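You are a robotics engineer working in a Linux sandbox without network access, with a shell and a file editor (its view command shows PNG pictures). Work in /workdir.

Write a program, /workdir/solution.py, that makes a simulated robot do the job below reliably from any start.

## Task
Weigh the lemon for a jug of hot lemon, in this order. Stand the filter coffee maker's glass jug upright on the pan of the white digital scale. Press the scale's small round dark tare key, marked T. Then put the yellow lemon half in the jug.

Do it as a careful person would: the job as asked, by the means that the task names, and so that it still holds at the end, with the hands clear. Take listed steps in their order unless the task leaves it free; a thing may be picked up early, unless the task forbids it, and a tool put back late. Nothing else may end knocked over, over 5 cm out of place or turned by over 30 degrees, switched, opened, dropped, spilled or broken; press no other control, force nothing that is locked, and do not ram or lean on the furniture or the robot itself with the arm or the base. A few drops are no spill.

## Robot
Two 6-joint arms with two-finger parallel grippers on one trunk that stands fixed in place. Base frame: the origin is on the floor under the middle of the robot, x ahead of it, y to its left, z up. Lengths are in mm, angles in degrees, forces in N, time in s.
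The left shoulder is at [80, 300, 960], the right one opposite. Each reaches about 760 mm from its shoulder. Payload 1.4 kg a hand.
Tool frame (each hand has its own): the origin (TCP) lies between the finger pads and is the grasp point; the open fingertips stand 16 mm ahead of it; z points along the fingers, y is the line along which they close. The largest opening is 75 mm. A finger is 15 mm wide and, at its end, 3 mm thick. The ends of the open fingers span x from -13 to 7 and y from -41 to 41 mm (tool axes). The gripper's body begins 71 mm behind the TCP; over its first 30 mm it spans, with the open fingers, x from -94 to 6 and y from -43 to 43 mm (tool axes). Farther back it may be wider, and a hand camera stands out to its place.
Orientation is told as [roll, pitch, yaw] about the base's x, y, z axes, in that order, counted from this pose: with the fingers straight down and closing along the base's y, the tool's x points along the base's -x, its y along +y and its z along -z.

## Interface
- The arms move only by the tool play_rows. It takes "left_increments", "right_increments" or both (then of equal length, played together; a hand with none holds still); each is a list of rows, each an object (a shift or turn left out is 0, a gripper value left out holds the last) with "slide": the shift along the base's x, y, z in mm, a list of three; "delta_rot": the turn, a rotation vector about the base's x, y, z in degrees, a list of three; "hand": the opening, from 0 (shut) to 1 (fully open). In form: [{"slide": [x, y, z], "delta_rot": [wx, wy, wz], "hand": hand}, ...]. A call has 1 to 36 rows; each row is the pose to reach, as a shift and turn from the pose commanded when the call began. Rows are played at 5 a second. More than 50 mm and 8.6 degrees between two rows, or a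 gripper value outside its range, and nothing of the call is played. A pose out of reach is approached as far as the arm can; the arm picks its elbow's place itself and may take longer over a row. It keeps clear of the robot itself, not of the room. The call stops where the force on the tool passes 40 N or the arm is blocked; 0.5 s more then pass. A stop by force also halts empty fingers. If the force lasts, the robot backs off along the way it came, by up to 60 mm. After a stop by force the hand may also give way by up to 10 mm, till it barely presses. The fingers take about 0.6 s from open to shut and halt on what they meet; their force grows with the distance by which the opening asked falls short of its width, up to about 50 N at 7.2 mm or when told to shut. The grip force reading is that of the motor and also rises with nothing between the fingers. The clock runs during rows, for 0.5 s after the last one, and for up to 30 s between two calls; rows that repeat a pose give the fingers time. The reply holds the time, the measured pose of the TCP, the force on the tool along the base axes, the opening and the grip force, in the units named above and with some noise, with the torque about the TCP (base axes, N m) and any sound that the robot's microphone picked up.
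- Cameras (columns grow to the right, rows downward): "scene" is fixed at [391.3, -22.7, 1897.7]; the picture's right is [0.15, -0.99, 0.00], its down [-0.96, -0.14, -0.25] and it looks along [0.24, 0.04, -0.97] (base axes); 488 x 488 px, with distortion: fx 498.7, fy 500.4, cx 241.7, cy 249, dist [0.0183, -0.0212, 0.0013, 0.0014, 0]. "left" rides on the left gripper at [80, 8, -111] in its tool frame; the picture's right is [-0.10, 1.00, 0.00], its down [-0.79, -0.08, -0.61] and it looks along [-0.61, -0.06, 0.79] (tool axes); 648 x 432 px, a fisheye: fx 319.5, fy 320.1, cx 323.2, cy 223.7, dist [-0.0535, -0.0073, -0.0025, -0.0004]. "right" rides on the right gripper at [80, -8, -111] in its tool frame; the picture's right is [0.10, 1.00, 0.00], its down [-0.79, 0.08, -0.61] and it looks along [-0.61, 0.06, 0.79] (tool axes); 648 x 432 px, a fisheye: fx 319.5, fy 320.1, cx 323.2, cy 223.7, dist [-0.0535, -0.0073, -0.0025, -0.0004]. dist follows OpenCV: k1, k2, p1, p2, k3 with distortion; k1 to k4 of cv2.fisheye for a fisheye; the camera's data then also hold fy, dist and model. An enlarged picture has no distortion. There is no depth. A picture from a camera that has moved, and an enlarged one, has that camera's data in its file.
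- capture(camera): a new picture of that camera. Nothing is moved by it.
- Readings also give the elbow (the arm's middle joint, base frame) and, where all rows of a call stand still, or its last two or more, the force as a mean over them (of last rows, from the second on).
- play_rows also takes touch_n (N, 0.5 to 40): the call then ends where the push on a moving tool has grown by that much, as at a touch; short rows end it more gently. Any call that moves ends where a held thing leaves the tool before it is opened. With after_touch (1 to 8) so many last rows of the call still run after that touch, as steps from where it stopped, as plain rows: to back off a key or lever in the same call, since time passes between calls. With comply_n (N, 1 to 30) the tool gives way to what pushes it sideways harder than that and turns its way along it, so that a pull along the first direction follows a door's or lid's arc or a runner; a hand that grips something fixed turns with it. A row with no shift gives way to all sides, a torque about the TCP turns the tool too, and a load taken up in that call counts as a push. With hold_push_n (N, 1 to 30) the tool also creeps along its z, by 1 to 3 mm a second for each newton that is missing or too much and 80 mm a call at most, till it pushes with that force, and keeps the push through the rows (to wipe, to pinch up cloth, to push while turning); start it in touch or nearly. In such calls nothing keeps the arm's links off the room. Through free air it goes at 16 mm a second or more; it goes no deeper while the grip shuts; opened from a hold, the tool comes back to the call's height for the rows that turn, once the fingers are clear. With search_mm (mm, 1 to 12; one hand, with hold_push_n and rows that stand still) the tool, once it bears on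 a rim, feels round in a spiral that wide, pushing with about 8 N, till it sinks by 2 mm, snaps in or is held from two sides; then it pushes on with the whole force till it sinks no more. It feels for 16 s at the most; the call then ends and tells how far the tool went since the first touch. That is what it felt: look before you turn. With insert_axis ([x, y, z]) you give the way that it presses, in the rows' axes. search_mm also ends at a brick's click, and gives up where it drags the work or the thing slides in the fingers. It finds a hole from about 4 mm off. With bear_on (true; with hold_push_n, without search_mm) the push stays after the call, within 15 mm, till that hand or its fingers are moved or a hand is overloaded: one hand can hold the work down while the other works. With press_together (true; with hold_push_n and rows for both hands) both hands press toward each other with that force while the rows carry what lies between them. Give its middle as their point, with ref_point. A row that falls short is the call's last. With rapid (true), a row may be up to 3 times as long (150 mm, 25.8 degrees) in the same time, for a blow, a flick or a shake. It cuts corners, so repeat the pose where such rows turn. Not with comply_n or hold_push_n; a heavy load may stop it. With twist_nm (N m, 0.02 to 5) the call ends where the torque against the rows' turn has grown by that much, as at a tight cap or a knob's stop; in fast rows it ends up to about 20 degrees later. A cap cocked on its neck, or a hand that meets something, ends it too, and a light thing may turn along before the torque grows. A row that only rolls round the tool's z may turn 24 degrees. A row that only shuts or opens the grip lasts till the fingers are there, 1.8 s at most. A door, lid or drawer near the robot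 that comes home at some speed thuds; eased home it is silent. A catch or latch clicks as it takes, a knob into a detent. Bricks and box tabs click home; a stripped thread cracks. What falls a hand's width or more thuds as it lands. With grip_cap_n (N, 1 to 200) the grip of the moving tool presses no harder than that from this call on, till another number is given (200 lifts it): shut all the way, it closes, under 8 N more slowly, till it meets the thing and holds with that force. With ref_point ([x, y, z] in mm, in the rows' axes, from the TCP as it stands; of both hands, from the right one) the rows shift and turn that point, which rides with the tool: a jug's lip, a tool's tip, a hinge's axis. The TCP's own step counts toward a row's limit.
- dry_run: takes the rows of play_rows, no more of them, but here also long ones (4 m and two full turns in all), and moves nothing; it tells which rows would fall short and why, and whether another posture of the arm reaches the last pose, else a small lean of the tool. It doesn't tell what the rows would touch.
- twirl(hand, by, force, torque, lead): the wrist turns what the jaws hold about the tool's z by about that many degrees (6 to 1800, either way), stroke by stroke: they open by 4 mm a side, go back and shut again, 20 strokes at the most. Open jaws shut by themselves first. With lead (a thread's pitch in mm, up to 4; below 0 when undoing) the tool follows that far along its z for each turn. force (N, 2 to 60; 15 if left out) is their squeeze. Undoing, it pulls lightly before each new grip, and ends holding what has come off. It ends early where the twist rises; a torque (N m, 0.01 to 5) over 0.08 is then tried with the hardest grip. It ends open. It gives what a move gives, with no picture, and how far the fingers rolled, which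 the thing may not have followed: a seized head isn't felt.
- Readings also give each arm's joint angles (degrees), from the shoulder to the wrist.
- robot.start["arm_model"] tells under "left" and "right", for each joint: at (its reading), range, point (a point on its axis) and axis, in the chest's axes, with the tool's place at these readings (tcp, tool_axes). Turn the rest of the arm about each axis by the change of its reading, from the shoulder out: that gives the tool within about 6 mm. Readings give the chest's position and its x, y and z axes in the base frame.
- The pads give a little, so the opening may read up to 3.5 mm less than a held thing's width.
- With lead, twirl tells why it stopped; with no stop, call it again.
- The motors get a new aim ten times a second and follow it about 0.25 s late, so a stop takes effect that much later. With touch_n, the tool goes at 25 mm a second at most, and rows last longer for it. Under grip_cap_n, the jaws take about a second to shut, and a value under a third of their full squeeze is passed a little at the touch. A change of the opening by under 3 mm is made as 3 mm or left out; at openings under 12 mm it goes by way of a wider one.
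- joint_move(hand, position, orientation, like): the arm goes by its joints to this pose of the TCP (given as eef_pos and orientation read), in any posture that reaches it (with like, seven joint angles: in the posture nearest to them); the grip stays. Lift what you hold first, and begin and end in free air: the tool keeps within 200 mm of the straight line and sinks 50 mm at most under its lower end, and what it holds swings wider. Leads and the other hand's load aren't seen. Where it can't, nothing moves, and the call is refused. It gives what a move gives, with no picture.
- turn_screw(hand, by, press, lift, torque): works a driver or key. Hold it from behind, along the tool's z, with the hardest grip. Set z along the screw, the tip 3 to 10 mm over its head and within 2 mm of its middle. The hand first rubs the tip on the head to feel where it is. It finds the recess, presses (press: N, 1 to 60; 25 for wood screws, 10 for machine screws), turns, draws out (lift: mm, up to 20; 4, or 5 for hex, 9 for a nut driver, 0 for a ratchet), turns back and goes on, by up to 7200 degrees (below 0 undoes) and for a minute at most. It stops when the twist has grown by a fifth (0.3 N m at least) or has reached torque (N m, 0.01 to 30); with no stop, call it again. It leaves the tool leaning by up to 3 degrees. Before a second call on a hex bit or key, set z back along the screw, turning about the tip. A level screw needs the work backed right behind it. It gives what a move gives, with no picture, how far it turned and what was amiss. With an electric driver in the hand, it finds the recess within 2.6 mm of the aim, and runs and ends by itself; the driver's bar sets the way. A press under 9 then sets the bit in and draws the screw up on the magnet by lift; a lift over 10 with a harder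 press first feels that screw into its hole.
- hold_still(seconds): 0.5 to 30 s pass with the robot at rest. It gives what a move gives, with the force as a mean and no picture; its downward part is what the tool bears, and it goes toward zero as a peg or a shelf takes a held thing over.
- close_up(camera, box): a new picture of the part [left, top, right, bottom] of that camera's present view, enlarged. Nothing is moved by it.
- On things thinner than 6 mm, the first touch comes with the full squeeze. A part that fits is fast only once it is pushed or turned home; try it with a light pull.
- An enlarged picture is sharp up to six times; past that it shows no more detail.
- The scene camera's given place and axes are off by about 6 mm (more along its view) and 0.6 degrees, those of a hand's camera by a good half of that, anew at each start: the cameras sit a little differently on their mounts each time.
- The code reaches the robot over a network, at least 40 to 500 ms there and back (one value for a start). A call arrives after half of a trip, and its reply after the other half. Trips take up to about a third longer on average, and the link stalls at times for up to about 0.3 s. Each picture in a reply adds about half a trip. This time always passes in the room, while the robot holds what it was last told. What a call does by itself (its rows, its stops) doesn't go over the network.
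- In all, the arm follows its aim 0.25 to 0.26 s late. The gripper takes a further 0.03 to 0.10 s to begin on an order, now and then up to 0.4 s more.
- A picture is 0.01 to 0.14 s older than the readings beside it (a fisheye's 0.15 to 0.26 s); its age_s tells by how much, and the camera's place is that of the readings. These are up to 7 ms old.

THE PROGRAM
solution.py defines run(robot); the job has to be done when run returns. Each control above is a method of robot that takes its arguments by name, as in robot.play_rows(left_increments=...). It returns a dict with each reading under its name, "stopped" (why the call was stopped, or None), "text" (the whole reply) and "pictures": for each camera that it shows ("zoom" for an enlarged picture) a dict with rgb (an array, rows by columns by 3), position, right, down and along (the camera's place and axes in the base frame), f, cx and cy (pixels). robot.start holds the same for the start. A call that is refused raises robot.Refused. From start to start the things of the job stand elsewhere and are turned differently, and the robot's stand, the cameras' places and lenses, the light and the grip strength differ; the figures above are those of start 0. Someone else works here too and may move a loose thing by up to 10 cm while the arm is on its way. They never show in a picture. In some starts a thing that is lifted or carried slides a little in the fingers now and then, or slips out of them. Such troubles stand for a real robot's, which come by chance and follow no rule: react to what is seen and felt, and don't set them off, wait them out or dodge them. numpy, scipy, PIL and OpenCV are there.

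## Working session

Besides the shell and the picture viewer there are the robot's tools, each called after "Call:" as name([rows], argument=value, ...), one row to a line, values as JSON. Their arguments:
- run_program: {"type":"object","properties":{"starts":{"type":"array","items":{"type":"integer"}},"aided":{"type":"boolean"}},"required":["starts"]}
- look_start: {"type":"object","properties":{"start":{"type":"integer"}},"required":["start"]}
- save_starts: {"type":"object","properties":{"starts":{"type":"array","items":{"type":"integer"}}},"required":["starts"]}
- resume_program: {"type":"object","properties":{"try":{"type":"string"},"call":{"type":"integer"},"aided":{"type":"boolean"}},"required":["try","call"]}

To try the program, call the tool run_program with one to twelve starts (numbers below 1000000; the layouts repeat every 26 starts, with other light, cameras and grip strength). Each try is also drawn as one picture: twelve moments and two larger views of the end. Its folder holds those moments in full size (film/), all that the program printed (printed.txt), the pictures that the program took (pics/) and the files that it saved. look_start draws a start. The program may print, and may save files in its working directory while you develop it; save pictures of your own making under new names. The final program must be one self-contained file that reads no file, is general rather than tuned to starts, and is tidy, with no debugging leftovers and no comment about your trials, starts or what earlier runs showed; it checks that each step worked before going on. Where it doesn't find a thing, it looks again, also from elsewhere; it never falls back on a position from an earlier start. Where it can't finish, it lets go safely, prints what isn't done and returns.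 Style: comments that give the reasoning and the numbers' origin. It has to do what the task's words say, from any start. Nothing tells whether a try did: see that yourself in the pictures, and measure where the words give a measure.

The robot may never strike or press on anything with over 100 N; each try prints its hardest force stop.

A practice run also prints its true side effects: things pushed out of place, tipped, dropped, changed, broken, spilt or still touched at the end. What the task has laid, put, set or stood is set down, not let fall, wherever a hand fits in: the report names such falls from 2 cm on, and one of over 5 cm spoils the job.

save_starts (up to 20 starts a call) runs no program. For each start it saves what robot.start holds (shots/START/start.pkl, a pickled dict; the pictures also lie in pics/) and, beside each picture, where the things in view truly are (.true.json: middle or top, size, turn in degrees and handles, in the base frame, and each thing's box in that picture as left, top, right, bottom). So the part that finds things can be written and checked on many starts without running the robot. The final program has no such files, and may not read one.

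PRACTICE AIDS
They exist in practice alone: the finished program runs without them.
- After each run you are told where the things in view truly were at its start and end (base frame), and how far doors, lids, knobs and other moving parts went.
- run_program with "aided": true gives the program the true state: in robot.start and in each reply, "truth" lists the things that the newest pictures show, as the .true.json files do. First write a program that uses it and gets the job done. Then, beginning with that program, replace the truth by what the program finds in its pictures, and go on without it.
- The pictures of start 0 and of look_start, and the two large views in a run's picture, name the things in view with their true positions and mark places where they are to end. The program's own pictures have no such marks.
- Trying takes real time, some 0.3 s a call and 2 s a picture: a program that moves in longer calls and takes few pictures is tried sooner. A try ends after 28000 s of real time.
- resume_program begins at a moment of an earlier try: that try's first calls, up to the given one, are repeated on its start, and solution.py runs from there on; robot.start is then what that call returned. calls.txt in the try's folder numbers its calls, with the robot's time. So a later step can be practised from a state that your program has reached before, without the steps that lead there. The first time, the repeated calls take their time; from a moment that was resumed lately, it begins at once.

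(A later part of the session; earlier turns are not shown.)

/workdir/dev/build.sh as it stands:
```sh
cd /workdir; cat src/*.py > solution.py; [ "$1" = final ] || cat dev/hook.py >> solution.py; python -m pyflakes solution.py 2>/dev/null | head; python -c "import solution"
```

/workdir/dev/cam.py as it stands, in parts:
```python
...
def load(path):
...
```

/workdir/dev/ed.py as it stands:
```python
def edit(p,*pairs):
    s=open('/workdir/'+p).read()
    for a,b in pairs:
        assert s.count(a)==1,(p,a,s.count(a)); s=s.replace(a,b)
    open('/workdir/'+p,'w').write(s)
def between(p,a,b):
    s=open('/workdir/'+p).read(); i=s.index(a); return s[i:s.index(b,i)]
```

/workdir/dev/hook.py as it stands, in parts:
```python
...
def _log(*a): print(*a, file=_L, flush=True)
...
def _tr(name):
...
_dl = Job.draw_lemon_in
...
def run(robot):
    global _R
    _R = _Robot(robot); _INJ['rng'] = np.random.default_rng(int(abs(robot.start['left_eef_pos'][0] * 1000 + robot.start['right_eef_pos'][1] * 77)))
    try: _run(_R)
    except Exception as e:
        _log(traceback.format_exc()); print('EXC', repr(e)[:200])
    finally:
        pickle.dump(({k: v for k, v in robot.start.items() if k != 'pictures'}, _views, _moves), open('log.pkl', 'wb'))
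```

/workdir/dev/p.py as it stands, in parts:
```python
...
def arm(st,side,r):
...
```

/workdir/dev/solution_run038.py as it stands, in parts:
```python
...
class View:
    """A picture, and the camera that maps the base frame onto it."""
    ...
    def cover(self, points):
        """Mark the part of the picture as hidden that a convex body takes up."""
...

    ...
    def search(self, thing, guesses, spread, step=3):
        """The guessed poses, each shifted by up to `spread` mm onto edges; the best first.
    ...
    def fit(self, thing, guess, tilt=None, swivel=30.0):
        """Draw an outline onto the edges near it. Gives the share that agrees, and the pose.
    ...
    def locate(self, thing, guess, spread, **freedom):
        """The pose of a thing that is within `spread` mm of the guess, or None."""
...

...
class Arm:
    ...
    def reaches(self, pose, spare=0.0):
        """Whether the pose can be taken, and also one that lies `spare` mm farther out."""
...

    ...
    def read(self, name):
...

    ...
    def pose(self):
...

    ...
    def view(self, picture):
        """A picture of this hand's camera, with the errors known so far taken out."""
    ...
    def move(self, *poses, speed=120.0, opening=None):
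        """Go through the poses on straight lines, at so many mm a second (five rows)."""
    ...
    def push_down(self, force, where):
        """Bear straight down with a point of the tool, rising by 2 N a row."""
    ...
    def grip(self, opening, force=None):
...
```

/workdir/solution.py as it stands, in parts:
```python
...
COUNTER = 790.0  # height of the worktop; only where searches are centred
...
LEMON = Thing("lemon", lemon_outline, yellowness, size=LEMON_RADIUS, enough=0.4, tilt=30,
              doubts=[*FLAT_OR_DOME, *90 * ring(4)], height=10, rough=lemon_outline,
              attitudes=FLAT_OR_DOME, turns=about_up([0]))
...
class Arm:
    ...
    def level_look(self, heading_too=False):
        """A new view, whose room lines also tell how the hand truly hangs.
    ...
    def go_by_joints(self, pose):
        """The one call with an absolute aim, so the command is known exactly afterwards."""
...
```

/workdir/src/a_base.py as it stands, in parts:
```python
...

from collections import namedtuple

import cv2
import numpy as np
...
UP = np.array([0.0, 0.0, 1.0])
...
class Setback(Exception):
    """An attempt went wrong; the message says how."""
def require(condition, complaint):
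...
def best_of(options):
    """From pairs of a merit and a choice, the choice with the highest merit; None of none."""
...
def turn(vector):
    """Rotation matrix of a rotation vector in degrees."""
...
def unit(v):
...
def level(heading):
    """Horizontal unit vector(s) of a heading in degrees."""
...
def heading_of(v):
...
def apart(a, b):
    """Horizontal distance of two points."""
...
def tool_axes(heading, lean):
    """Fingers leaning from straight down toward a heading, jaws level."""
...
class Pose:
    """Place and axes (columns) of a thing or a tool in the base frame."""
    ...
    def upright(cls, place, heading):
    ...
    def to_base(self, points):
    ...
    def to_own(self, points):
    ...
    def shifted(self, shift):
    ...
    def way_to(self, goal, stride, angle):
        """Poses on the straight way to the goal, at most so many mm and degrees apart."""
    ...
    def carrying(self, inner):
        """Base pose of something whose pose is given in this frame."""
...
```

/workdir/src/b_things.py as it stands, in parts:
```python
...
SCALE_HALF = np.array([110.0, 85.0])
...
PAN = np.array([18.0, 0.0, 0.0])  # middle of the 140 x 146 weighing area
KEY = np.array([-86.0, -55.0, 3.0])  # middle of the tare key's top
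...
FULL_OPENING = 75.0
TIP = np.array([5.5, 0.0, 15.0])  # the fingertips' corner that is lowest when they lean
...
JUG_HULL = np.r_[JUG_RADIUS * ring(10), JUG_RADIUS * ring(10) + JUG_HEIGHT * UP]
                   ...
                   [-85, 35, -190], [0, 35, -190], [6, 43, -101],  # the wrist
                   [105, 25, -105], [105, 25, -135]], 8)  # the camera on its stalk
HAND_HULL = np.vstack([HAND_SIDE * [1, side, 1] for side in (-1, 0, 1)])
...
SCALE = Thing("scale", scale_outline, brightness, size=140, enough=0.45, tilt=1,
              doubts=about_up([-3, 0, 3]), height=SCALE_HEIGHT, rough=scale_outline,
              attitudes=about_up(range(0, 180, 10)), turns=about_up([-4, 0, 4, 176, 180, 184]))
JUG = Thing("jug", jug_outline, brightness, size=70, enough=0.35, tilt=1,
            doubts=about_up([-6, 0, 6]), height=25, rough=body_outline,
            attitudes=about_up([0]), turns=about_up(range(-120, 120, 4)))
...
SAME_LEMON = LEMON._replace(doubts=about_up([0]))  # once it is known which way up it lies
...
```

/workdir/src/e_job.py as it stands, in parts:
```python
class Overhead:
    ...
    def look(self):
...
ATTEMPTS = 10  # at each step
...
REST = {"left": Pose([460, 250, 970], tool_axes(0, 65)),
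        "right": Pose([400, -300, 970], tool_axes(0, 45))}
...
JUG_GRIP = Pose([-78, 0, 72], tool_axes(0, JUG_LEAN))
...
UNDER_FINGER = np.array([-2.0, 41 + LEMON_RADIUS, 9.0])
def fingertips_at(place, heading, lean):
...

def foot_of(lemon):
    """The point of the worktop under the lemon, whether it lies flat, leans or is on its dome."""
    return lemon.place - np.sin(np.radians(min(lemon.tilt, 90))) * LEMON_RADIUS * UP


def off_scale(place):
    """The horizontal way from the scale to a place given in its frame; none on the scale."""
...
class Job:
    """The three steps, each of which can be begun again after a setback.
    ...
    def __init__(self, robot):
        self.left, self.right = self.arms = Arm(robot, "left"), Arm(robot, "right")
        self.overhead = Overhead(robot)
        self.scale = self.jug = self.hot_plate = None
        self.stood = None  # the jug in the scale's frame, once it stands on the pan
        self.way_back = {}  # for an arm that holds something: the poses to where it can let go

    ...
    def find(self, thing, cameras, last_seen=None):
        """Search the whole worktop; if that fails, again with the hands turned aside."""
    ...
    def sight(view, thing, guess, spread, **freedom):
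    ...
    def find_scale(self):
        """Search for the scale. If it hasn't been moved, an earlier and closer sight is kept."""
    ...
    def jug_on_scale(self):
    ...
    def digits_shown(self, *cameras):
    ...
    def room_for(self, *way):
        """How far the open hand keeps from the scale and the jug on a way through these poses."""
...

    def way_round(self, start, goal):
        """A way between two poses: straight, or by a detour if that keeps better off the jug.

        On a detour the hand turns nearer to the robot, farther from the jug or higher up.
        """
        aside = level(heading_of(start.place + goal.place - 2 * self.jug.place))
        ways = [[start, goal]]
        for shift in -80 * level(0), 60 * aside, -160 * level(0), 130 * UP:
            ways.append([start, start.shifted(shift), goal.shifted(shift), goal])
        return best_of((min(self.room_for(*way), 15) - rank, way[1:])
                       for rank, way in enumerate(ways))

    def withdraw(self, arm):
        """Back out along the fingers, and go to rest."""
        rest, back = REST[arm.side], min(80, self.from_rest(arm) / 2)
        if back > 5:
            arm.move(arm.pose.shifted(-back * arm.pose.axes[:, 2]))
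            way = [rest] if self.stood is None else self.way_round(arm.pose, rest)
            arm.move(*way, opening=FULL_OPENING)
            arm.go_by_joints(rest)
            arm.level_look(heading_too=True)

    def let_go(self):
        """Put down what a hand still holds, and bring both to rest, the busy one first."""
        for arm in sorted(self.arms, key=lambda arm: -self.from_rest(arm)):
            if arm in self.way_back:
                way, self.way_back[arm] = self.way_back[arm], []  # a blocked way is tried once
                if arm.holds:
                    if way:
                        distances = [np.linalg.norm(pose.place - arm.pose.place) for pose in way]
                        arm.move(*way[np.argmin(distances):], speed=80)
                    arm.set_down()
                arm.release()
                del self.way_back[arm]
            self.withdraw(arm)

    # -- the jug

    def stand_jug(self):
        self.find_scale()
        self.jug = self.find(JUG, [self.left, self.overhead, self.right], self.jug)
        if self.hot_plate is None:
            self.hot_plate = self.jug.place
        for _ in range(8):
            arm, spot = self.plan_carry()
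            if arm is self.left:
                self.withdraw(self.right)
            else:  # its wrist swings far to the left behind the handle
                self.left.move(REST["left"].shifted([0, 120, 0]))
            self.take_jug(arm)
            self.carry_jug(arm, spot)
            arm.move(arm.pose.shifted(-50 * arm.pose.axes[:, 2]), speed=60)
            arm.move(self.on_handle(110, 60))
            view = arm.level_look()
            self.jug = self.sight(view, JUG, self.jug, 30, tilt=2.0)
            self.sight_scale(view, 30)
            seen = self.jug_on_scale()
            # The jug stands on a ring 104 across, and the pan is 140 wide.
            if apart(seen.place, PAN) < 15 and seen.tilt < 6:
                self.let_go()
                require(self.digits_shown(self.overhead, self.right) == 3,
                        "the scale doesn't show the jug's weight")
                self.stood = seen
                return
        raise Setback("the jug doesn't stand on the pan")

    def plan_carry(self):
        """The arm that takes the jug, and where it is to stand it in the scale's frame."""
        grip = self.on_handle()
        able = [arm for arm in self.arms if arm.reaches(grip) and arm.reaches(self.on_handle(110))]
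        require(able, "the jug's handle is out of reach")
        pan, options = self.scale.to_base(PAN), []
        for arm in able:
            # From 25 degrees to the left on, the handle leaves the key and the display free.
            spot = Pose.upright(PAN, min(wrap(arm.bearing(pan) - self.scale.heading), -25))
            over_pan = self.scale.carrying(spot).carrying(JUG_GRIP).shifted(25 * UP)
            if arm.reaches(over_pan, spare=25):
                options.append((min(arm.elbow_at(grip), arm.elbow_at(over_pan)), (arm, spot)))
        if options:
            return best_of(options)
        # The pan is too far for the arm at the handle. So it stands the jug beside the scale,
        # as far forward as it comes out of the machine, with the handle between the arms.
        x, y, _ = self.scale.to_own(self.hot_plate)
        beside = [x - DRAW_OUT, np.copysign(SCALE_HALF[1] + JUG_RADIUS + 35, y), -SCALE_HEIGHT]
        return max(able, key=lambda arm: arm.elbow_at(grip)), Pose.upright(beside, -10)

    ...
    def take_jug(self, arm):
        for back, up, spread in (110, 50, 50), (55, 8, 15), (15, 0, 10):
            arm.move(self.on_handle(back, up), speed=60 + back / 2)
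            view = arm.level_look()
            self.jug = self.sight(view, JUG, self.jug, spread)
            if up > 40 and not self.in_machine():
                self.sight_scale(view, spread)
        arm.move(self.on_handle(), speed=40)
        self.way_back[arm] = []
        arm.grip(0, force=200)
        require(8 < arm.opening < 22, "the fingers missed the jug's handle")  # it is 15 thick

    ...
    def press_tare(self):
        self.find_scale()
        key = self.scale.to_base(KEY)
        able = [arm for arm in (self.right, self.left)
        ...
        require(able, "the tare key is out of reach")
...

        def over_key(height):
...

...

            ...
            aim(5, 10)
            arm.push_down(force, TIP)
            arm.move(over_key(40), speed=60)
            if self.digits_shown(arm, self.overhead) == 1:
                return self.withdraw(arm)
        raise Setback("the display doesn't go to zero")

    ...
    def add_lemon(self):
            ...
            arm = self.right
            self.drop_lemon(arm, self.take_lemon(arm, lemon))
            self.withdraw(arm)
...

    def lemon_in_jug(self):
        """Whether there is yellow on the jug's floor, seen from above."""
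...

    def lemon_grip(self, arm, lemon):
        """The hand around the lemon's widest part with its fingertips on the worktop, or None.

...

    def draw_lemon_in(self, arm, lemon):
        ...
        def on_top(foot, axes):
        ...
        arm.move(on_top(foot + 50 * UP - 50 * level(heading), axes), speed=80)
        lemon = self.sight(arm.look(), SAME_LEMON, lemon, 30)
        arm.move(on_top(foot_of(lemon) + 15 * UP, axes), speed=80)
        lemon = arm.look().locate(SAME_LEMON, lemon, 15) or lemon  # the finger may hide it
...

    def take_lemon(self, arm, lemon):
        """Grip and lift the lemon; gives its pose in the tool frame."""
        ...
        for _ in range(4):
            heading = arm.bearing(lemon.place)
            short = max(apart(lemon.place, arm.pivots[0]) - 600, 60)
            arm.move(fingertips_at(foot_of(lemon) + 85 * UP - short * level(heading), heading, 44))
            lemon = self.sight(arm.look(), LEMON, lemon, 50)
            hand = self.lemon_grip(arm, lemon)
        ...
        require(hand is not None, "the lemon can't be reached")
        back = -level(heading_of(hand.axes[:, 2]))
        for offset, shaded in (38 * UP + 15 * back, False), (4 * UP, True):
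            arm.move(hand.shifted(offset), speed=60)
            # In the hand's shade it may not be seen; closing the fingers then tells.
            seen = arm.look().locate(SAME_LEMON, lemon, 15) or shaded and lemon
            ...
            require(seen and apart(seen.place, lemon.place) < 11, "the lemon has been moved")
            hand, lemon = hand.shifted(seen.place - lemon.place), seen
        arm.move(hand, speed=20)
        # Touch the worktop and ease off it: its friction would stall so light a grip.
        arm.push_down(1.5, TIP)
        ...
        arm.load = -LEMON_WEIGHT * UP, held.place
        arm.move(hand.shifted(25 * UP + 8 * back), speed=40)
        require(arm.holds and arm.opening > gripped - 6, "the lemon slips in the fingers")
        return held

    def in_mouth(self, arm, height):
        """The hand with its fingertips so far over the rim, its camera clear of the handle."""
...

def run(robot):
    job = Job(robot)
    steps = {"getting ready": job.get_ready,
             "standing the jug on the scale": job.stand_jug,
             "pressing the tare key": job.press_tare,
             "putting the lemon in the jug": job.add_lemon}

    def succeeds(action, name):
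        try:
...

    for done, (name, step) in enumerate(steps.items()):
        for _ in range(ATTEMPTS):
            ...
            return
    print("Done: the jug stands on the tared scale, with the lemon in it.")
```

```bash
cd /workdir; cat > /tmp/e2.py <<'E'
exec(open('/workdir/dev/ed.py').read())
P='src/e_job.py'
edit(P,
(between(P,'    def way_round(self','    def withdraw('),
'''    def clearest(self, options):
        """From pairs of a cost and a way, the way with the best room for its cost, or None.

        Room counts up to 15 mm, which is about how far off the arm may be between two looks.
        """
        rooms = [(self.room_for(*way), cost, way) for cost, way in options]
        return best_of((min(room, 15) - cost, way) for room, cost, way in rooms if room > 3)

    def way_round(self, arm, goal):
        """The poses that take a hand past the jug to a goal, or None.

        If the straight way is tight, it goes and turns farther aside, farther back or higher up.
        """
        start = arm.pose
        aside = level(heading_of(start.place + goal.place - 2 * self.jug.place))
        options = [(0, [start, goal])]
        for shift in 40 * aside, -80 * level(0), -160 * level(0), 130 * UP:
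            detour = start.shifted(shift), goal.shifted(shift)
            if all(map(arm.reaches, detour)):
                options.append((np.linalg.norm(shift) / 30, [start, *detour, goal]))
        way = self.clearest(options)
        return way and way[1:]

    def go_round(self, arm, goal, speed=120):
        way = self.way_round(arm, goal)
        require(way, "the jug is in the hand's way")
        arm.move(*way, speed=speed)

'''),
('''            way = [rest] if self.stood is None else self.way_round(arm.pose, rest)
            arm.move(*way, opening=FULL_OPENING)
''','''            way = self.stood and self.way_round(arm, rest)
            arm.move(*way or [rest], opening=FULL_OPENING)
'''),
(between(P,'    def lemon_grip(','        lemon = self.sight(arm.look(), SAME_LEMON, lemon, 30)'),
'''    def lookout(self, arm, lemon):
        """A pose short of the lemon and over it, from which the hand's camera sees it well."""
        foot, options = foot_of(lemon), []
        for swing in range(-45, 46, 15):
            heading = arm.bearing(foot) + swing
            for farther in 0, 50, 100:
                short = max(apart(foot, arm.pivots[0]) - 600, 60) + farther
                hand = fingertips_at(foot + 85 * UP - short * level(heading), heading, 44)
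                if arm.reaches(hand):
                    options.append((abs(swing) / 15 + farther / 20, [hand]))
        way = self.clearest(options)
        require(way, "the hand can't get near the lemon")
        return way[0]

    def lemon_grip(self, arm, lemon):
        """The hand around the lemon's widest part with its fingertips on the worktop, or None.

        Fingers that pinch the dome anywhere else may squeeze it out. At a lean of 55 degrees
        the camera, which hangs under the hand, comes down to the worktop.
        """
        foot, ahead = foot_of(lemon), 1 if lemon.tilt < 90 else 6
        options = []
        for swing in range(-60, 61, 10):
            heading = arm.bearing(foot) + swing
            # A nearly straight arm moves unsteadily, so it keeps some reach to spare.
            for lean, spare in (35, 35), (40, 30), (44, 25), (48, 20), (51, 15):
                hand = fingertips_at(foot + ahead * level(heading), heading, lean)
                if arm.reaches(hand, spare):
                    # The way is checked down to 8 mm over it, as the lemon may lie on the scale.
                    way = [before_grip(hand), hand.shifted(8 * UP)]
                    options.append((abs(swing) / 15 - spare / 10, way))
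                    break
        way = self.clearest(options)
        return way and way[-1].shifted(-8 * UP)

    def plan_drag(self, arm, foot):
        """The hand's way over the lemon's foot, onto its top, and on to where it can be gripped.

        Rolled on its side, the hand has its camera beside it: it can lie flatter, and so
        reaches 100 mm farther. But it is then 200 mm wide, and may have to turn off the jug.
        """
        def beside_scale(place):  # 60 mm leave room for a finger
            x, y, z = self.scale.to_own(place)
            return self.scale.to_base([x, np.copysign(max(abs(y), SCALE_HALF[1] + 60), y), z])

        bearing, excess = arm.bearing(foot), max(apart(foot, arm.pivots[0]) - 620, 0)
        stops = [foot, beside_scale(foot), beside_scale(foot - excess * level(bearing))]
        options = []
        for roll, swing in product((90, -90), range(-60, 61, 10)):
            for lean in range(60, 86, 5):
                axes = tool_axes(bearing + swing, lean) @ turn(roll * UP)
                under = axes @ (UNDER_FINGER * [1, -np.sign(axes[2, 1]), 1])
                way = [Pose(place - under, axes) for place in stops]
                if arm.reaches(way[0], spare=15):
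                    short = way[0].shifted(50 * UP - 50 * level(bearing + swing))
                    # The wrist keeps to the left if it can: on the right is the sink's wall.
                    options.append((abs(swing + 20) / 15, [short, *way]))
                    break
        way = self.clearest(options)
        require(way, "the lemon lies out of reach")
        return way

    def draw_lemon_in(self, arm, lemon):
        """Drag the lemon under the back of a finger; gives where it should then lie."""
        planned = lemon
        short, on_top, *stops = self.plan_drag(arm, foot_of(lemon))
        self.go_round(arm, short, speed=80)
'''),
(between(P,'        arm.move(on_top(foot_of(lemon) + 15 * UP, axes), speed=80)','    def take_lemon('),
'''        arm.move(on_top.shifted(foot_of(lemon) - foot_of(planned) + 15 * UP), speed=80)
        lemon = arm.look().locate(SAME_LEMON, lemon, 15) or lemon  # the finger may hide it
        error = foot_of(lemon) - foot_of(planned)
        arm.move(on_top.shifted(error + 3 * UP), speed=30)
        arm.load = 3 * UP, TIP  # N; soft food dents from 7 on
        try:
            arm.move(arm.pose, *(stop.shifted(error * UP) for stop in stops), speed=40)
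        finally:
            arm.load = None
        arm.move(stops[-1].shifted(60 * UP), speed=60)
        return planned.shifted(stops[-1].place - on_top.place)

'''),
('''            heading = arm.bearing(lemon.place)
            short = max(apart(lemon.place, arm.pivots[0]) - 600, 60)
            arm.move(fingertips_at(foot_of(lemon) + 85 * UP - short * level(heading), heading, 44))
''','''            self.go_round(arm, self.lookout(arm, lemon))
'''),
('''        back = -level(heading_of(hand.axes[:, 2]))
        for offset, shaded in (38 * UP + 15 * back, False), (4 * UP, True):
            arm.move(hand.shifted(offset), speed=60)
''','''        self.go_round(arm, before_grip(hand), speed=60)
        for shaded in False, True:
'''),
('''            hand, lemon = hand.shifted(seen.place - lemon.place), seen
        arm.move(hand, speed=20)
''','''            hand, lemon = hand.shifted(seen.place - lemon.place), seen
            arm.move(hand if shaded else hand.shifted(4 * UP), speed=20 if shaded else 60)
'''),
('''        arm.move(hand.shifted(25 * UP + 8 * back), speed=40)
''','''        arm.move(before_grip(hand, 25), speed=40)
'''),
('''def foot_of(lemon):
''','''def before_grip(hand, height=38):
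    """A pose on the hand's steep way down to a grip."""
    return hand.shifted(height * (UP - 0.4 * level(heading_of(hand.axes[:, 2]))))


def foot_of(lemon):
'''))
edit('src/a_base.py',('from collections import namedtuple\n','from collections import namedtuple\nfrom itertools import product\n'))
E
python /tmp/e2.py
cat > dev/cov.py <<'E'
# offline coverage of lemon places: python dev/cov.py layouts...
exec(open('/workdir/dev/p.py').read())
import json,glob
class R: pass
def wall(way,wy):
    ps=[way[0]]+[p for a,b in zip(way,way[1:]) for p in a.way_to(b,15,8)]
    P=np.vstack([p.to_base(HAND_HULL) for p in ps]); d=np.c_[P[:,1]-wy,P[:,2]-852]
    return (np.linalg.norm(d.clip(0),axis=1)+np.minimum(d.max(1),0)).min()
def setup(k):
    st=pickle.load(open(f'/workdir/shots/{k}/start.pkl','rb'))
    T={t['name']:t for f in glob.glob(f'/workdir/shots/{k}/pics/*.true.json') for t in json.load(open(f))['things']}
    r=R(); r.start=st; j=Job(r); a=j.right
    j.scale=Pose.upright(np.r_[T['kitchen scale']['centre'][:2],808],0)
    pan=j.scale.to_base(PAN); carrier=j.left if j.left.reaches(Pose.upright(pan,j.left.bearing(pan)).carrying(JUG_GRIP).shifted(25*UP),25) else a
    j.stood=Pose.upright(PAN,min(carrier.bearing(pan),-25)); j.jug=j.scale.carrying(j.stood)
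    d=T['corner cupboard second drawer']['centre']; j.wall=d[1]-232
    return j,a,T,d
def trial(j,a,x,y,wy):
    ways=[]; cur=[REST['right']]; info=''
    type(a).pose=property(lambda s:cur[0])
    def go(g):
        w=j.way_round(a,g); require(w,'way'); ways.append([cur[0],*w]); cur[0]=g; return 'd' if len(w)>1 else ''
    on=not np.linalg.norm(off_scale(j.scale.to_own([x,y,790])))
    L=Pose.upright([x,y,808 if on else 790],0); kind='g'
    try:
        for n in range(3):
            info+=go(j.lookout(a,L)); hand=j.lemon_grip(a,L)
            if hand is not None: break
            w=j.plan_drag(a,foot_of(L)); info+=go(w[0]); up=w[-1].shifted(60*UP); ways.append(w+[up]); cur[0]=up; kind='r'
            info+=f"[{heading_of(w[0].axes[:,2]):.0f},{180-w[0].tilt:.0f},{'L' if w[0].axes[1,0]>0 else 'R'}]"
            L=L.shifted(w[-1].place-w[1].place); L.place[2]=790
        require(hand is not None,'loop')
        info+=go(before_grip(hand)); ways.append([before_grip(hand),hand.shifted(8*UP)]); info+=f"h{heading_of(hand.axes[:,2]):.0f}"
        cur[0]=before_grip(hand,25); above=j.in_mouth(a,35)
        side = level(heading_of(a.pose.place - above.place))
        beside = above.shifted(np.clip(apart(a.pose.place, above.place), 125, 180) * side)
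        low = Pose(np.r_[beside.place[:2], a.pose.place[2] + 25], a.pose.axes)
        carry=[cur[0],low,beside,above]
    except Setback as e: return 'X',str(e),0,0,0
    return kind,info,min(j.room_for(*w) for w in ways),min(wall(w,wy) for w in ways+[carry]),j.room_for(*carry)
if __name__=='__main__':
  for k in map(int,sys.argv[1:]):
    j,a,T,d=setup(k); l=np.array(T['lemon half']['centre'][:2]); wy=d[1]-232; out=[]; n=0; nr=0; t0=time.time()
    for rad in (0,60,100):
        for ang in range(0,360,30 if rad>60 else 60 if rad else 360):
            x,y=l+rad*level(ang)[:2]
            if y<d[1]-200+10 or x<d[0]-150+26 or x>d[0]+280-26 or np.linalg.norm(off_scale(j.scale.to_own([x,y,790])))<28: continue
            kind,info,room,w,c=trial(j,a,x,y,wy); n+=1; nr+=kind=='r'
            if kind=='X' or room<8 or w<0 or c<8: out.append(f'({x-j.scale.place[0]:.0f},{y-j.scale.place[1]:.0f}|w{y-wy:.0f}){kind} {info} r{room:.0f} w{w:.0f} c{c:.0f}')
    print(k,n,'rakes',nr,f'{(time.time()-t0)/n:.1f}s','; '.join(out),flush=True)
E
(OMP_NUM_THREADS=1 timeout 560 python dev/cov.py $(seq 0 2 25) > /tmp/c0.txt 2>&1 & OMP_NUM_THREADS=1 timeout 560 python dev/cov.py $(seq 1 2 25) > /tmp/c1.txt 2>&1; wait); sort -n /tmp/c0.txt /tmp/c1.txt
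```

```text
0 19 rakes 8 4.0s 
1 11 rakes 0 0.4s 
2 16 rakes 1 1.3s (14,-288|w47)g h-12 r134 w-3 c36; (71,-286|w49)g h-11 r130 w-2 c36
3 11 rakes 5 3.5s (200,-205|w87)r [3,85,R]h-7 r20 w-12 c36; (150,-118|w174)r [29,85,L]h-3 r16 w-15 c16
4 12 rakes 3 2.5s 
5 12 rakes 2 1.9s 
6 8 rakes 0 0.7s 
7 12 rakes 2 1.6s 
8 12 rakes 0 0.3s 
9 15 rakes 4 2.2s 
10 16 rakes 6 2.2s (4,-121|w205)g h52 r7 w38 c20
11 16 rakes 0 0.7s 
12 14 rakes 5 3.2s (151,-65|w375)X the lemon lies out of reach r0 w0 c0
13 12 rakes 1 1.1s 
14 15 rakes 4 2.0s (-30,-114|w192)g h61 r4 w18 c19
15 13 rakes 2 1.5s (-58,-339|w43)g h-14 r186 w-2 c36; (2,-339|w43)g h-13 r182 w-4 c36; (59,-337|w45)r [-31,60,L]h-11 r109 w-1 c36
16 3 rakes 0 0.4s 
17 13 rakes 3 1.6s (88,-245|w52)r [-25,65,L]h-15 r26 w-4 c36
18 9 rakes 5 3.1s (40,-165|w55)g h-5 r33 w-4 c36; (100,-165|w55)r [6,85,L]h-15 r16 w-34 c20; (70,-113|w107)r [19,75,L]h-14 r15 w-21 c20; (10,-113|w107)r [8,60,L]h-14 r16 w-5 c20; (140,-165|w55)X the lemon lies out of reach r0 w0 c0; (127,-115|w105)r [30,85,R]h-14 r10 w-21 c20
19 17 rakes 8 3.6s 
20 3 rakes 0 0.6s 
21 8 rakes 0 0.3s 
22 12 rakes 4 3.5s 
23 19 rakes 6 2.5s 
24 8 rakes 0 0.3s 
25 12 rakes 4 2.3s 
```

```bash
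cd /workdir; cat > dev/z6.py <<'E'
import glob,re,json,numpy as np
L0={};D={};S={}
for k in range(26):
    T={t['name']:t for f in glob.glob(f'/workdir/shots/{k}/pics/*.true.json') for t in json.load(open(f))['things']}
    L0[k]=np.array(T['lemon half']['centre'][:2]); D[k]=np.array(T['corner cupboard second drawer']['centre'][:2]); S[k]=np.array(T['kitchen scale']['centre'][:2])
n=0
for f in sorted(glob.glob('/workdir/runs/*/log.txt')):
    k=int(f.split('start')[1].split('/')[0])%26; seen=False
    for l in open(f):
        if re.match(r'r grip #\d+.*\] h \S+ 0 F.* g ([2-5]\d)',l) or l.startswith('RAKE') and seen>1: break
        m=re.search(r'see #\d+ v\d+ lemon .*true \[([\d.]+), ([-\d.]+),',l)
        if m:
            p=np.array([float(m[1]),float(m[2])]); seen=seen or 1
            if np.linalg.norm(p-L0[k])>20:
                print(f.split('/')[3],k,'move',(p-L0[k]).round(),round(np.linalg.norm(p-L0[k])),'rad',round(np.hypot(*(p-[80,-300]))),'to scale',(p-S[k]).round(),'wall',round(p[1]-D[k][1]+232),'edge',round(p[0]-D[k][0]+150)); break
    n+=bool(seen)
print(n)
E
python dev/z6.py
```

```text
021_start3 3 move [71. 31.] 77 rad 704 to scale [ 171. -174.] wall 118 edge 338
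022_start18 18 move [-45.  15.] 47 rad 597 to scale [  -5. -150.] wall 70 edge 162
022_start19 19 move [-44.   2.] 44 rad 597 to scale [  81. -182.] wall 200 edge 184
022_start3 3 move [77. 40.] 87 rad 709 to scale [ 177. -165.] wall 127 edge 344
023_start3 3 move [ 90. -15.] 91 rad 728 to scale [ 190. -220.] wall 72 edge 357
024_start10 10 move [ 36. -66.] 75 rad 657 to scale [  70. -239.] wall 87 edge 237
024_start11 11 move [ 7. 80.] 80 rad 553 to scale [  34. -178.] wall 204 edge 140
024_start15 15 move [ 86. -25.] 90 rad 664 to scale [  58. -312.] wall 70 edge 191
024_start7 7 move [80. 57.] 98 rad 662 to scale [ 107. -251.] wall 131 edge 241
026_start12 12 move [ 86. -18.] 88 rad 722 to scale [ 187. -170.] wall 270 edge 354
026_start25 25 move [-65.  14.] 66 rad 560 to scale [ -75. -130.] wall 161 edge 92
029_start16 16 move [50. 28.] 57 rad 525 to scale [ -62. -134.] wall 96 edge 105
029_start25 25 move [-82. -17.] 84 rad 548 to scale [ -92. -161.] wall 130 edge 75
031_start105 1 move [ 19. -70.] 73 rad 505 to scale [  -6. -258.] wall 124 edge 89
031_start108 4 move [-74.  10.] 75 rad 547 to scale [ -42. -140.] wall 281 edge 125
031_start112 8 move [ 11. -92.] 93 rad 481 to scale [-101. -241.] wall 141 edge 116
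031_start117 13 move [-27.  65.] 70 rad 538 to scale [ -44. -222.] wall 131 edge 123
036_start220 12 move [-57.  24.] 62 rad 589 to scale [  44. -128.] wall 312 edge 211
037_start77003 17 move [78. 12.] 79 rad 669 to scale [  79. -183.] wall 114 edge 246
68
```

```bash
cd /workdir; cat > dev/z7.py <<'E'
exec(open('/workdir/dev/p.py').read())
import glob
def seen_on_pan(view,scale0,stood):
    free=view.free.copy()
    view.cover(scale0.carrying(stood).to_base(JUG_HULL))
    scale=view.locate(SCALE,scale0,50)
    if scale is None: return 'noscale'
    view.free,view.maps=free,{}
    jug=view.locate(JUG,scale.carrying(stood),50)
    if jug is None: return 'nojug'
    share=view.fit(JUG,jug)[0]
    p=scale.to_own(jug.place); sight=unit(jug.place+65*UP-view.camera.place)
    return p-sight*sight[2]*p[2],p,share
for d in sorted(glob.glob('/workdir/runs/0[23][14678]_*/log.pkl')):
    st,views,mv=pickle.load(open(d,'rb'))
    inj=[i for i,v in enumerate(views) if v['thing']=='injug' and 'scale' in v]
    if not inj: continue
    o=[]
    for i in (inj[0],inj[-1]):
        e=views[i]; sc=Pose(*e['scale']); stood=Pose(*e['stood']); T=e['truth']
        if 'coffee jug' not in T: continue
        t=T['coffee jug']; true=np.array(t['centre'][:2])+24.5*level(t['yaw']+180)[:2]-T['kitchen scale']['centre'][:2]
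        for v in (views[i-1],views[i+1] if i==inj[0] and i+1<len(views) else None):
            if v is None or v['thing'] not in ('scale','lemon'): continue
            V=View(v['pic']); V.camera=Pose(*v['cam'])
            if V.fisheye: V.free=np.unpackbits(v['free']).reshape(V.free.shape)
            r=seen_on_pan(V,sc,stood)
            o.append(('R' if V.fisheye else 'O')+(r if isinstance(r,str) else f'{(r[0][:2]-true).round()} z{r[1][2]:.0f} {r[2]:.2f}'))
    if o: print(d.split('/')[3],'true',(true-[18,0]).round(),'stood',(stood.place[:2]-[18,0]).round(),' '.join(o))
E
python dev/z7.py 2>&1 | tail -40; ls -d runs/*/log.pkl | wc -l
```

```text
021_start0 true [ 5. -5.] stood [ 2. -3.] O[-3. -0.] z9 0.50 R[-5. -1.] z0 0.53 O[-3. -0.] z9 0.50
021_start1 true [ 4. -3.] stood [ 2. -3.] O[-4.  0.] z16 0.43 R[-3. -0.] z-1 0.54 O[ 1. -1.] z-11 0.46
021_start12 true [ 5. -4.] stood [ 3. -2.] O[-1.  1.] z12 0.57 R[-2.  1.] z-1 0.49 O[-3. -1.] z16 0.60
021_start19 true [ 3. -1.] stood [1. 0.] O[-1.  1.] z6 0.51 R[-3. -1.] z-1 0.46 O[-2.  0.] z6 0.50
021_start2 true [ 3. -4.] stood [ 2. -4.] O[-2.  1.] z2 0.50 R[2. 0.] z-2 0.50 O[-3. -0.] z-12 0.48
021_start20 true [ 5. -4.] stood [ 5. -4.] O[-3. -1.] z-7 0.47 R[-3. -0.] z-0 0.52 O[-2. -0.] z-3 0.52
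021_start24 true [ 6. -5.] stood [ 4. -3.] O[ 0. -1.] z5 0.52 R[-3. -1.] z-1 0.54 O[-2.  0.] z8 0.52
021_start27 true [ 4. -3.] stood [ 4. -2.] O[-3.  1.] z-12 0.49 R[-3. -2.] z-0 0.55 O[-3. -8.] z-86 0.51
021_start8 true [ 6. -4.] stood [ 5. -2.] O[-2. -0.] z12 0.51 R[-2. -1.] z-1 0.54 O[-2.  1.] z13 0.53
024_start10 true [ 9. -6.] stood [ 7. -6.] O[-4. -0.] z13 0.57 R[-1.  2.] z-0 0.56 O[-4. -1.] z16 0.56
024_start11 true [ 7. -8.] stood [ 7. -7.] O[0. 2.] z14 0.50 R[-3. -0.] z-1 0.45 O[0. 1.] z13 0.50
024_start14 true [10. -8.] stood [10. -6.] O[-3. -0.] z13 0.57 R[-0.  1.] z-2 0.55 O[-3.  0.] z9 0.55
024_start17 true [ 5. -9.] stood [ 6. -9.] O[-2. -1.] z-12 0.47 R[-2.  0.] z-1 0.57 O[-2. -0.] z-8 0.46
024_start23 true [10. -8.] stood [10. -7.] O[-1.  1.] z2 0.52 R[-3.  2.] z-1 0.44 O[-1.  1.] z3 0.51
024_start25 true [ 7. -7.] stood [ 6. -7.] O[-1.  1.] z9 0.57 R[-2.  0.] z-1 0.45 O[-1.  1.] z9 0.58
024_start5 true [11. -8.] stood [11. -7.] O[-3.  1.] z10 0.52 R[1. 1.] z-2 0.53 O[-2. -0.] z11 0.50
024_start6 true [ 7. -8.] stood [ 6. -8.] O[ 0. -1.] z-0 0.46 R[-5. -3.] z1 0.59 O[-3.  0.] z4 0.49
031_start104 true [ 4. -1.] stood [ 3. -0.] O[-2.  2.] z16 0.58 R[-3.  0.] z-1 0.41 O[-2.  2.] z16 0.61
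031_start105 true [3. 1.] stood [2. 1.] O[ 2. -1.] z-9 0.48 R[-2.  1.] z-1 0.45 O[ 2. -1.] z-8 0.48
031_start106 true [ 4. -5.] stood [ 2. -4.] O[-3.  0.] z8 0.53 R[-2. -0.] z-1 0.52 O[-4.  1.] z3 0.55
031_start108 true [-1.  3.] stood [-2.  4.] O[ 0. -3.] z-14 0.45 R[-5. -3.] z-0 0.49 O[ 0. -2.] z-14 0.44
031_start110 true [ 4. -2.] stood [ 4. -4.] O[-3. -1.] z7 0.55 R[-3. -3.] z-0 0.58 O[-3. -1.] z8 0.53
031_start112 true [3. 2.] stood [3. 2.] O[0. 1.] z-1 0.49 R[2. 3.] z-1 0.41 O[1. 0.] z-1 0.49
031_start116 true [ 3. -2.] stood [ 3. -1.] O[1. 1.] z8 0.59 R[-3.  1.] z-0 0.49 O[0. 1.] z8 0.59
031_start117 true [1. 1.] stood [1. 0.] O[-3. -0.] z-9 0.45 R[-2.  0.] z-1 0.52 O[-3. -2.] z-6 0.52
031_start119 true [ 2. -0.] stood [ 1. -0.] O[0. 1.] z6 0.47 R[-4. -3.] z-0 0.62 O[-0.  1.] z7 0.48
036_start220 true [ 3. -4.] stood [ 2. -4.] O[-3.  0.] z12 0.57 R[-2.  1.] z-2 0.40 O[-4.  0.] z12 0.59
036_start232 true [ 7. -3.] stood [ 6. -3.] O[-1. -1.] z-2 0.50 R[-4. -3.] z-0 0.56 O[-1. -1.] z-2 0.50
036_start233 true [4. 0.] stood [ 3. -0.] O[-2.  1.] z10 0.56 R[-4. -0.] z-1 0.39 O[-3.  0.] z13 0.55
036_start60606 true [6. 3.] stood [5. 5.] O[1. 0.] z5 0.51 R[-6. -3.] z1 0.49 O[ 1. -0.] z3 0.49
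037_start13377 true [1. 2.] stood [-1.  2.] O[0. 2.] z4 0.48 R[-1. -1.] z-1 0.47 O[0. 2.] z6 0.48
037_start232 true [ 5. -1.] stood [ 4. -1.] O[-3.  1.] z6 0.49 R[-3.  1.] z-1 0.55 O[-2.  0.] z7 0.49
83
```

```bash
cd /workdir; cat > /tmp/e3.py <<'E'
exec(open('/workdir/dev/ed.py').read())
P='src/e_job.py'
edit('src/b_things.py',('[105, 25, -105], [105, 25, -135]','[105, 20, -105], [105, 20, -135]'))
edit(P,
('''        self.way_back = {}''','''        self.tare_force = 0  # N that pressed the key, once it has been pressed
        self.way_back = {}'''),
('''                require(self.digits_shown(self.overhead, self.right) == 3,
''','''                require(self.tare_force or self.digits_shown(self.overhead, self.right) == 3,
'''),
('''    def plan_carry(self):
''','''    def check_jug(self):
        """Look whether the jug is still on the pan. If not, it has to be stood there again."""
        for camera in self.right, self.overhead:
            view = camera.look()
            jug = view.locate(JUG, self.jug, 50)
            view.cover((jug or self.jug).to_base(JUG_HULL))
            scale = view.locate(SCALE, self.scale, 50)
            if jug and scale:
                # From above, distances are uncertain; but the jug's foot is level with the pan.
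                sight, height = unit(jug.place - view.camera.place), scale.to_own(jug.place)[2]
                # It was stood within 15 mm, and from this far it is seen up to 7 mm off.
                if apart(jug.place - height * sight[2] * sight, scale.to_base(PAN)) < 22:
                    return
        self.stood = None
        raise Setback("the jug is no longer on the pan")

    def plan_carry(self):
'''),
('''        self.find_scale()
        key = self.scale.to_base(KEY)
''','''        self.find_scale()
        self.check_jug()
        if self.tare_force and self.lemon_in_jug():
            return  # the jug was only put back; another press would take off the lemon's weight
        key = self.scale.to_base(KEY)
'''),
('''            arm.push_down(force, TIP)
            arm.move(over_key(40), speed=60)
            if self.digits_shown(arm, self.overhead) == 1:
''','''            arm.push_down(max(force, self.tare_force), TIP)
            arm.move(over_key(40), speed=60)
            if self.digits_shown(arm, self.overhead) == 1:
                self.tare_force = max(force, self.tare_force)
'''),
('''        self.find_scale()
        if not self.lemon_in_jug():
''','''        self.find_scale()
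        self.check_jug()
        if not self.lemon_in_jug():
'''),
('''            self.withdraw(arm)
            require(self.lemon_in_jug()''','''            self.withdraw(arm)
            self.check_jug()
            require(self.lemon_in_jug()'''),
('''                    # The wrist keeps to the left if it can: on the right is the sink's wall.
                    options.append((abs(swing + 20) / 15, [short, *way]))
''','''                    # On the right is the sink's wall. So the wrist keeps to the left if it can,
                    # and the camera, which passes over that wall, points to the right.
                    cost = abs(swing + 20) / 15 + (4 if axes[1, 0] > 0 else 0)
                    options.append((cost, [short, *way]))
'''),
(between(P,'def run(robot):','    def succeeds('),'''def run(robot):
    job = Job(robot)
    steps = [(job.get_ready, "getting ready"),
             (job.stand_jug, "standing the jug on the scale"),
             (job.press_tare, "pressing the tare key"),
             (job.add_lemon, "putting the lemon in the jug")]

'''),
(between(P,'    for done, (name, step)','    print("Done:'),'''    done, attempts = 0, [0] * len(steps)
    while done < len(steps):
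        if attempts[done] == ATTEMPTS:
            print("Not done:", ", ".join(name for _, name in steps[done:]))
            return
        attempts[done] += 1
        if succeeds(*steps[done]):
            done += 1
        else:
            any(succeeds(job.let_go, "letting go") for _ in range(3))
            if job.stood is None:  # the later steps need the jug on the pan
                done = min(done, 1)
'''))
E
python /tmp/e3.py
python - <<'E'
import glob,re,numpy as np
# how far the jug seen at the mouth lies from where it was seen at the key
D=[]
for f in sorted(glob.glob('/workdir/runs/0[23]*/log.txt')):
    L=open(f).read().split('\n'); sc=None; lem=False; rel=None
    for l in L:
        m=re.match(r'  see #\d+ v\d+ (\w+) [\d.]+ \[([^\]]+)\] h (\S+)',l)
        if l.startswith('  REL'): rel=np.array(re.search(r'\[([^\]]+)\]',l)[1].split(),float)
        if 'push_down' in l and not lem and sc is not None and 'key' not in locals().get('st',''): key=sc
        if m:
            p=np.array(m[2].split(),float)
            if m[1]=='scale': sc=p
            if m[1]=='lemon': lem=True
            if m[1]=='jug' and lem: D.append(np.hypot(*(p-key-rel)[:2])); break
print(len(D),np.sort(D).round()[-15:],np.median(D))
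E
```

```text
60 [ 5.  5.  5.  5.  5.  5.  5.  6.  6.  6.  6.  7. 10. 13. 73.] 3.3381451972586413
```

```bash
cd /workdir; cat > /tmp/e4.py <<'E'
exec(open('/workdir/dev/ed.py').read())
edit('src/e_job.py',
('''            self.jug = self.sight(view, JUG, self.jug, spread)
            arm.move(self.in_mouth(arm, height), speed=50)
''','''            self.jug = self.sight(view, JUG, self.jug, spread)
            require(apart(self.jug_on_scale().place, PAN) < 35, "the jug has been moved")
            arm.move(self.in_mouth(arm, height), speed=50)
'''))
E
python /tmp/e4.py
cat > dev/pre.py <<'E'

# ==== dev prelude: drag the lemon to a place given in the scale's frame; shove the jug
_gr = Job.get_ready
def _key(s): return tuple(_R.start['left_eef_pos']) + tuple(_R.start['right_eef_pos'])
def gr(s):
    _gr(s); tgt = _TARGETS.get(_key(s)); a = s.right
    if tgt is None: return
    s.find_scale(); s.jug = Pose.upright([800, 256, 828], 0)
    for _ in range(5):
        try:
            v = a.look(); sc = s.sight(v, SCALE, s.scale, 50); lemon = s.find(LEMON, [a, s.overhead])
            rel = s.scale.to_own(lemon.place); goal = sc.to_base([*tgt, -18])
            _log('PRE', sc.to_own(lemon.place), tgt)
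            if apart(lemon.place, goal) < 9: break
            lemon = lemon.shifted((COUNTER - foot_of(lemon)[2]) * UP)
            a.move(s.lookout(a, lemon)); lemon = s.sight(a.look(), LEMON, lemon, 50)
            def plan(arm, foot):
                g = np.r_[goal[:2], foot[2]]
                for lean in range(60, 86, 5):
                    for h in (-10, 0, 5):
                        axes = tool_axes(arm.bearing(g) + h, lean) @ turn(90 * UP)
                        if axes[1, 0] > 0: axes = axes @ turn(180 * UP)
                        under = axes @ (UNDER_FINGER * [1, -np.sign(axes[2, 1]), 1]); w = [Pose(p - under, axes) for p in (foot, g)]
                        if all(arm.reaches(p, 10) for p in w): return [w[0].shifted(50 * UP - 50 * level(0)), *w]
                raise Setback('prelude reach')
            s.plan_drag = plan
            try: _dl(s, a, lemon)
            finally: del s.plan_drag
        except Setback: pass
        s.withdraw(a)
    s.jug = None; _log('PRE END')
Job.get_ready = gr
def _shove(s, shift, heading):
    a = s.right; d = level(heading); c = s.jug.place + 30 * UP
    h = a.bearing(c) + 20
    at = lambda k: fingertips_at(c + k * d, h, 40)
    a.move(at(-110).shifted(30 * UP), opening=0); a.move(at(-110), at(-64 + shift), speed=40); a.move(at(-110).shifted(30 * UP))
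    a.move(REST['right'], opening=FULL_OPENING); a.go_by_joints(REST['right']); a.level_look(heading_too=True); _log('SHOVED', _tr('jug'))
def _after(name, when):
    f = getattr(Job, name)
    def g(s, *p, **k):
        r = f(s, *p, **k); w = _SHOVES.get(_key(s))
        if w and w[0] == when:
            del _SHOVES[_key(s)]; s.withdraw(s.right); _shove(s, *w[1:])
        return r
    setattr(Job, name, g)
_after('stand_jug', 'stood'); _after('press_tare', 'tared'); _after('drop_lemon', 'dropped')
E
cat > dev/mkpre.py <<'E'
import sys,pickle,subprocess
def mk(T={},S={}):
    subprocess.run(['sh','/workdir/dev/build.sh'])
    def key(k):
        st=pickle.load(open(f'/workdir/shots/{k}/start.pkl','rb')); return tuple(st['left_eef_pos'])+tuple(st['right_eef_pos'])
    with open('/workdir/solution.py','a') as f:
        f.write(open('/workdir/dev/pre.py').read()); f.write(f'_TARGETS = {({key(k):v for k,v in T.items()})}\n_SHOVES = {({key(k):v for k,v in S.items()})}\n')
E
python - <<'E'
exec(open('/workdir/dev/mkpre.py').read())
mk({10:(119,-122),3:(190,-220),29:(150,-125),12:(151,-95),18:(110,-140),25:(70,-130)})
E
tail -2 solution.py; python -c "import solution"; OMP_NUM_THREADS=1 timeout 500 python dev/cov.py 3 12 18 10 17
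```

```text
_TARGETS = {(398.4, 299.6, 885.7, 398.8, -301.1, 884.7): (119, -122), (399.3, 297.4, 885.6, 397.4, -299.6, 884.2): (190, -220), (399.0, 302.9, 885.0, 397.3, -303.0, 884.2): (150, -125), (399.0, 300.3, 889.8, 398.8, -299.6, 885.4): (151, -95), (397.4, 299.4, 885.2, 396.7, -301.6, 884.3): (110, -140), (398.4, 300.5, 885.2, 396.6, -301.2, 884.3): (70, -130)}
_SHOVES = {}
3 11 rakes 5 3.7s (200,-205|w87)r [3,85,R]h-7 r20 w-8 c36
12 14 rakes 5 4.6s (151,-65|w375)X the lemon lies out of reach r0 w0 c0
18 9 rakes 5 5.4s (70,-113|w107)r [39,75,R]h-14 r15 w-6 c20; (140,-165|w55)X the lemon lies out of reach r0 w0 c0; (127,-115|w105)r [30,85,R]h-14 r10 w-18 c20
10 16 rakes 6 2.9s (4,-121|w205)g h52 r7 w41 c20
17 13 rakes 3 1.7s 
```

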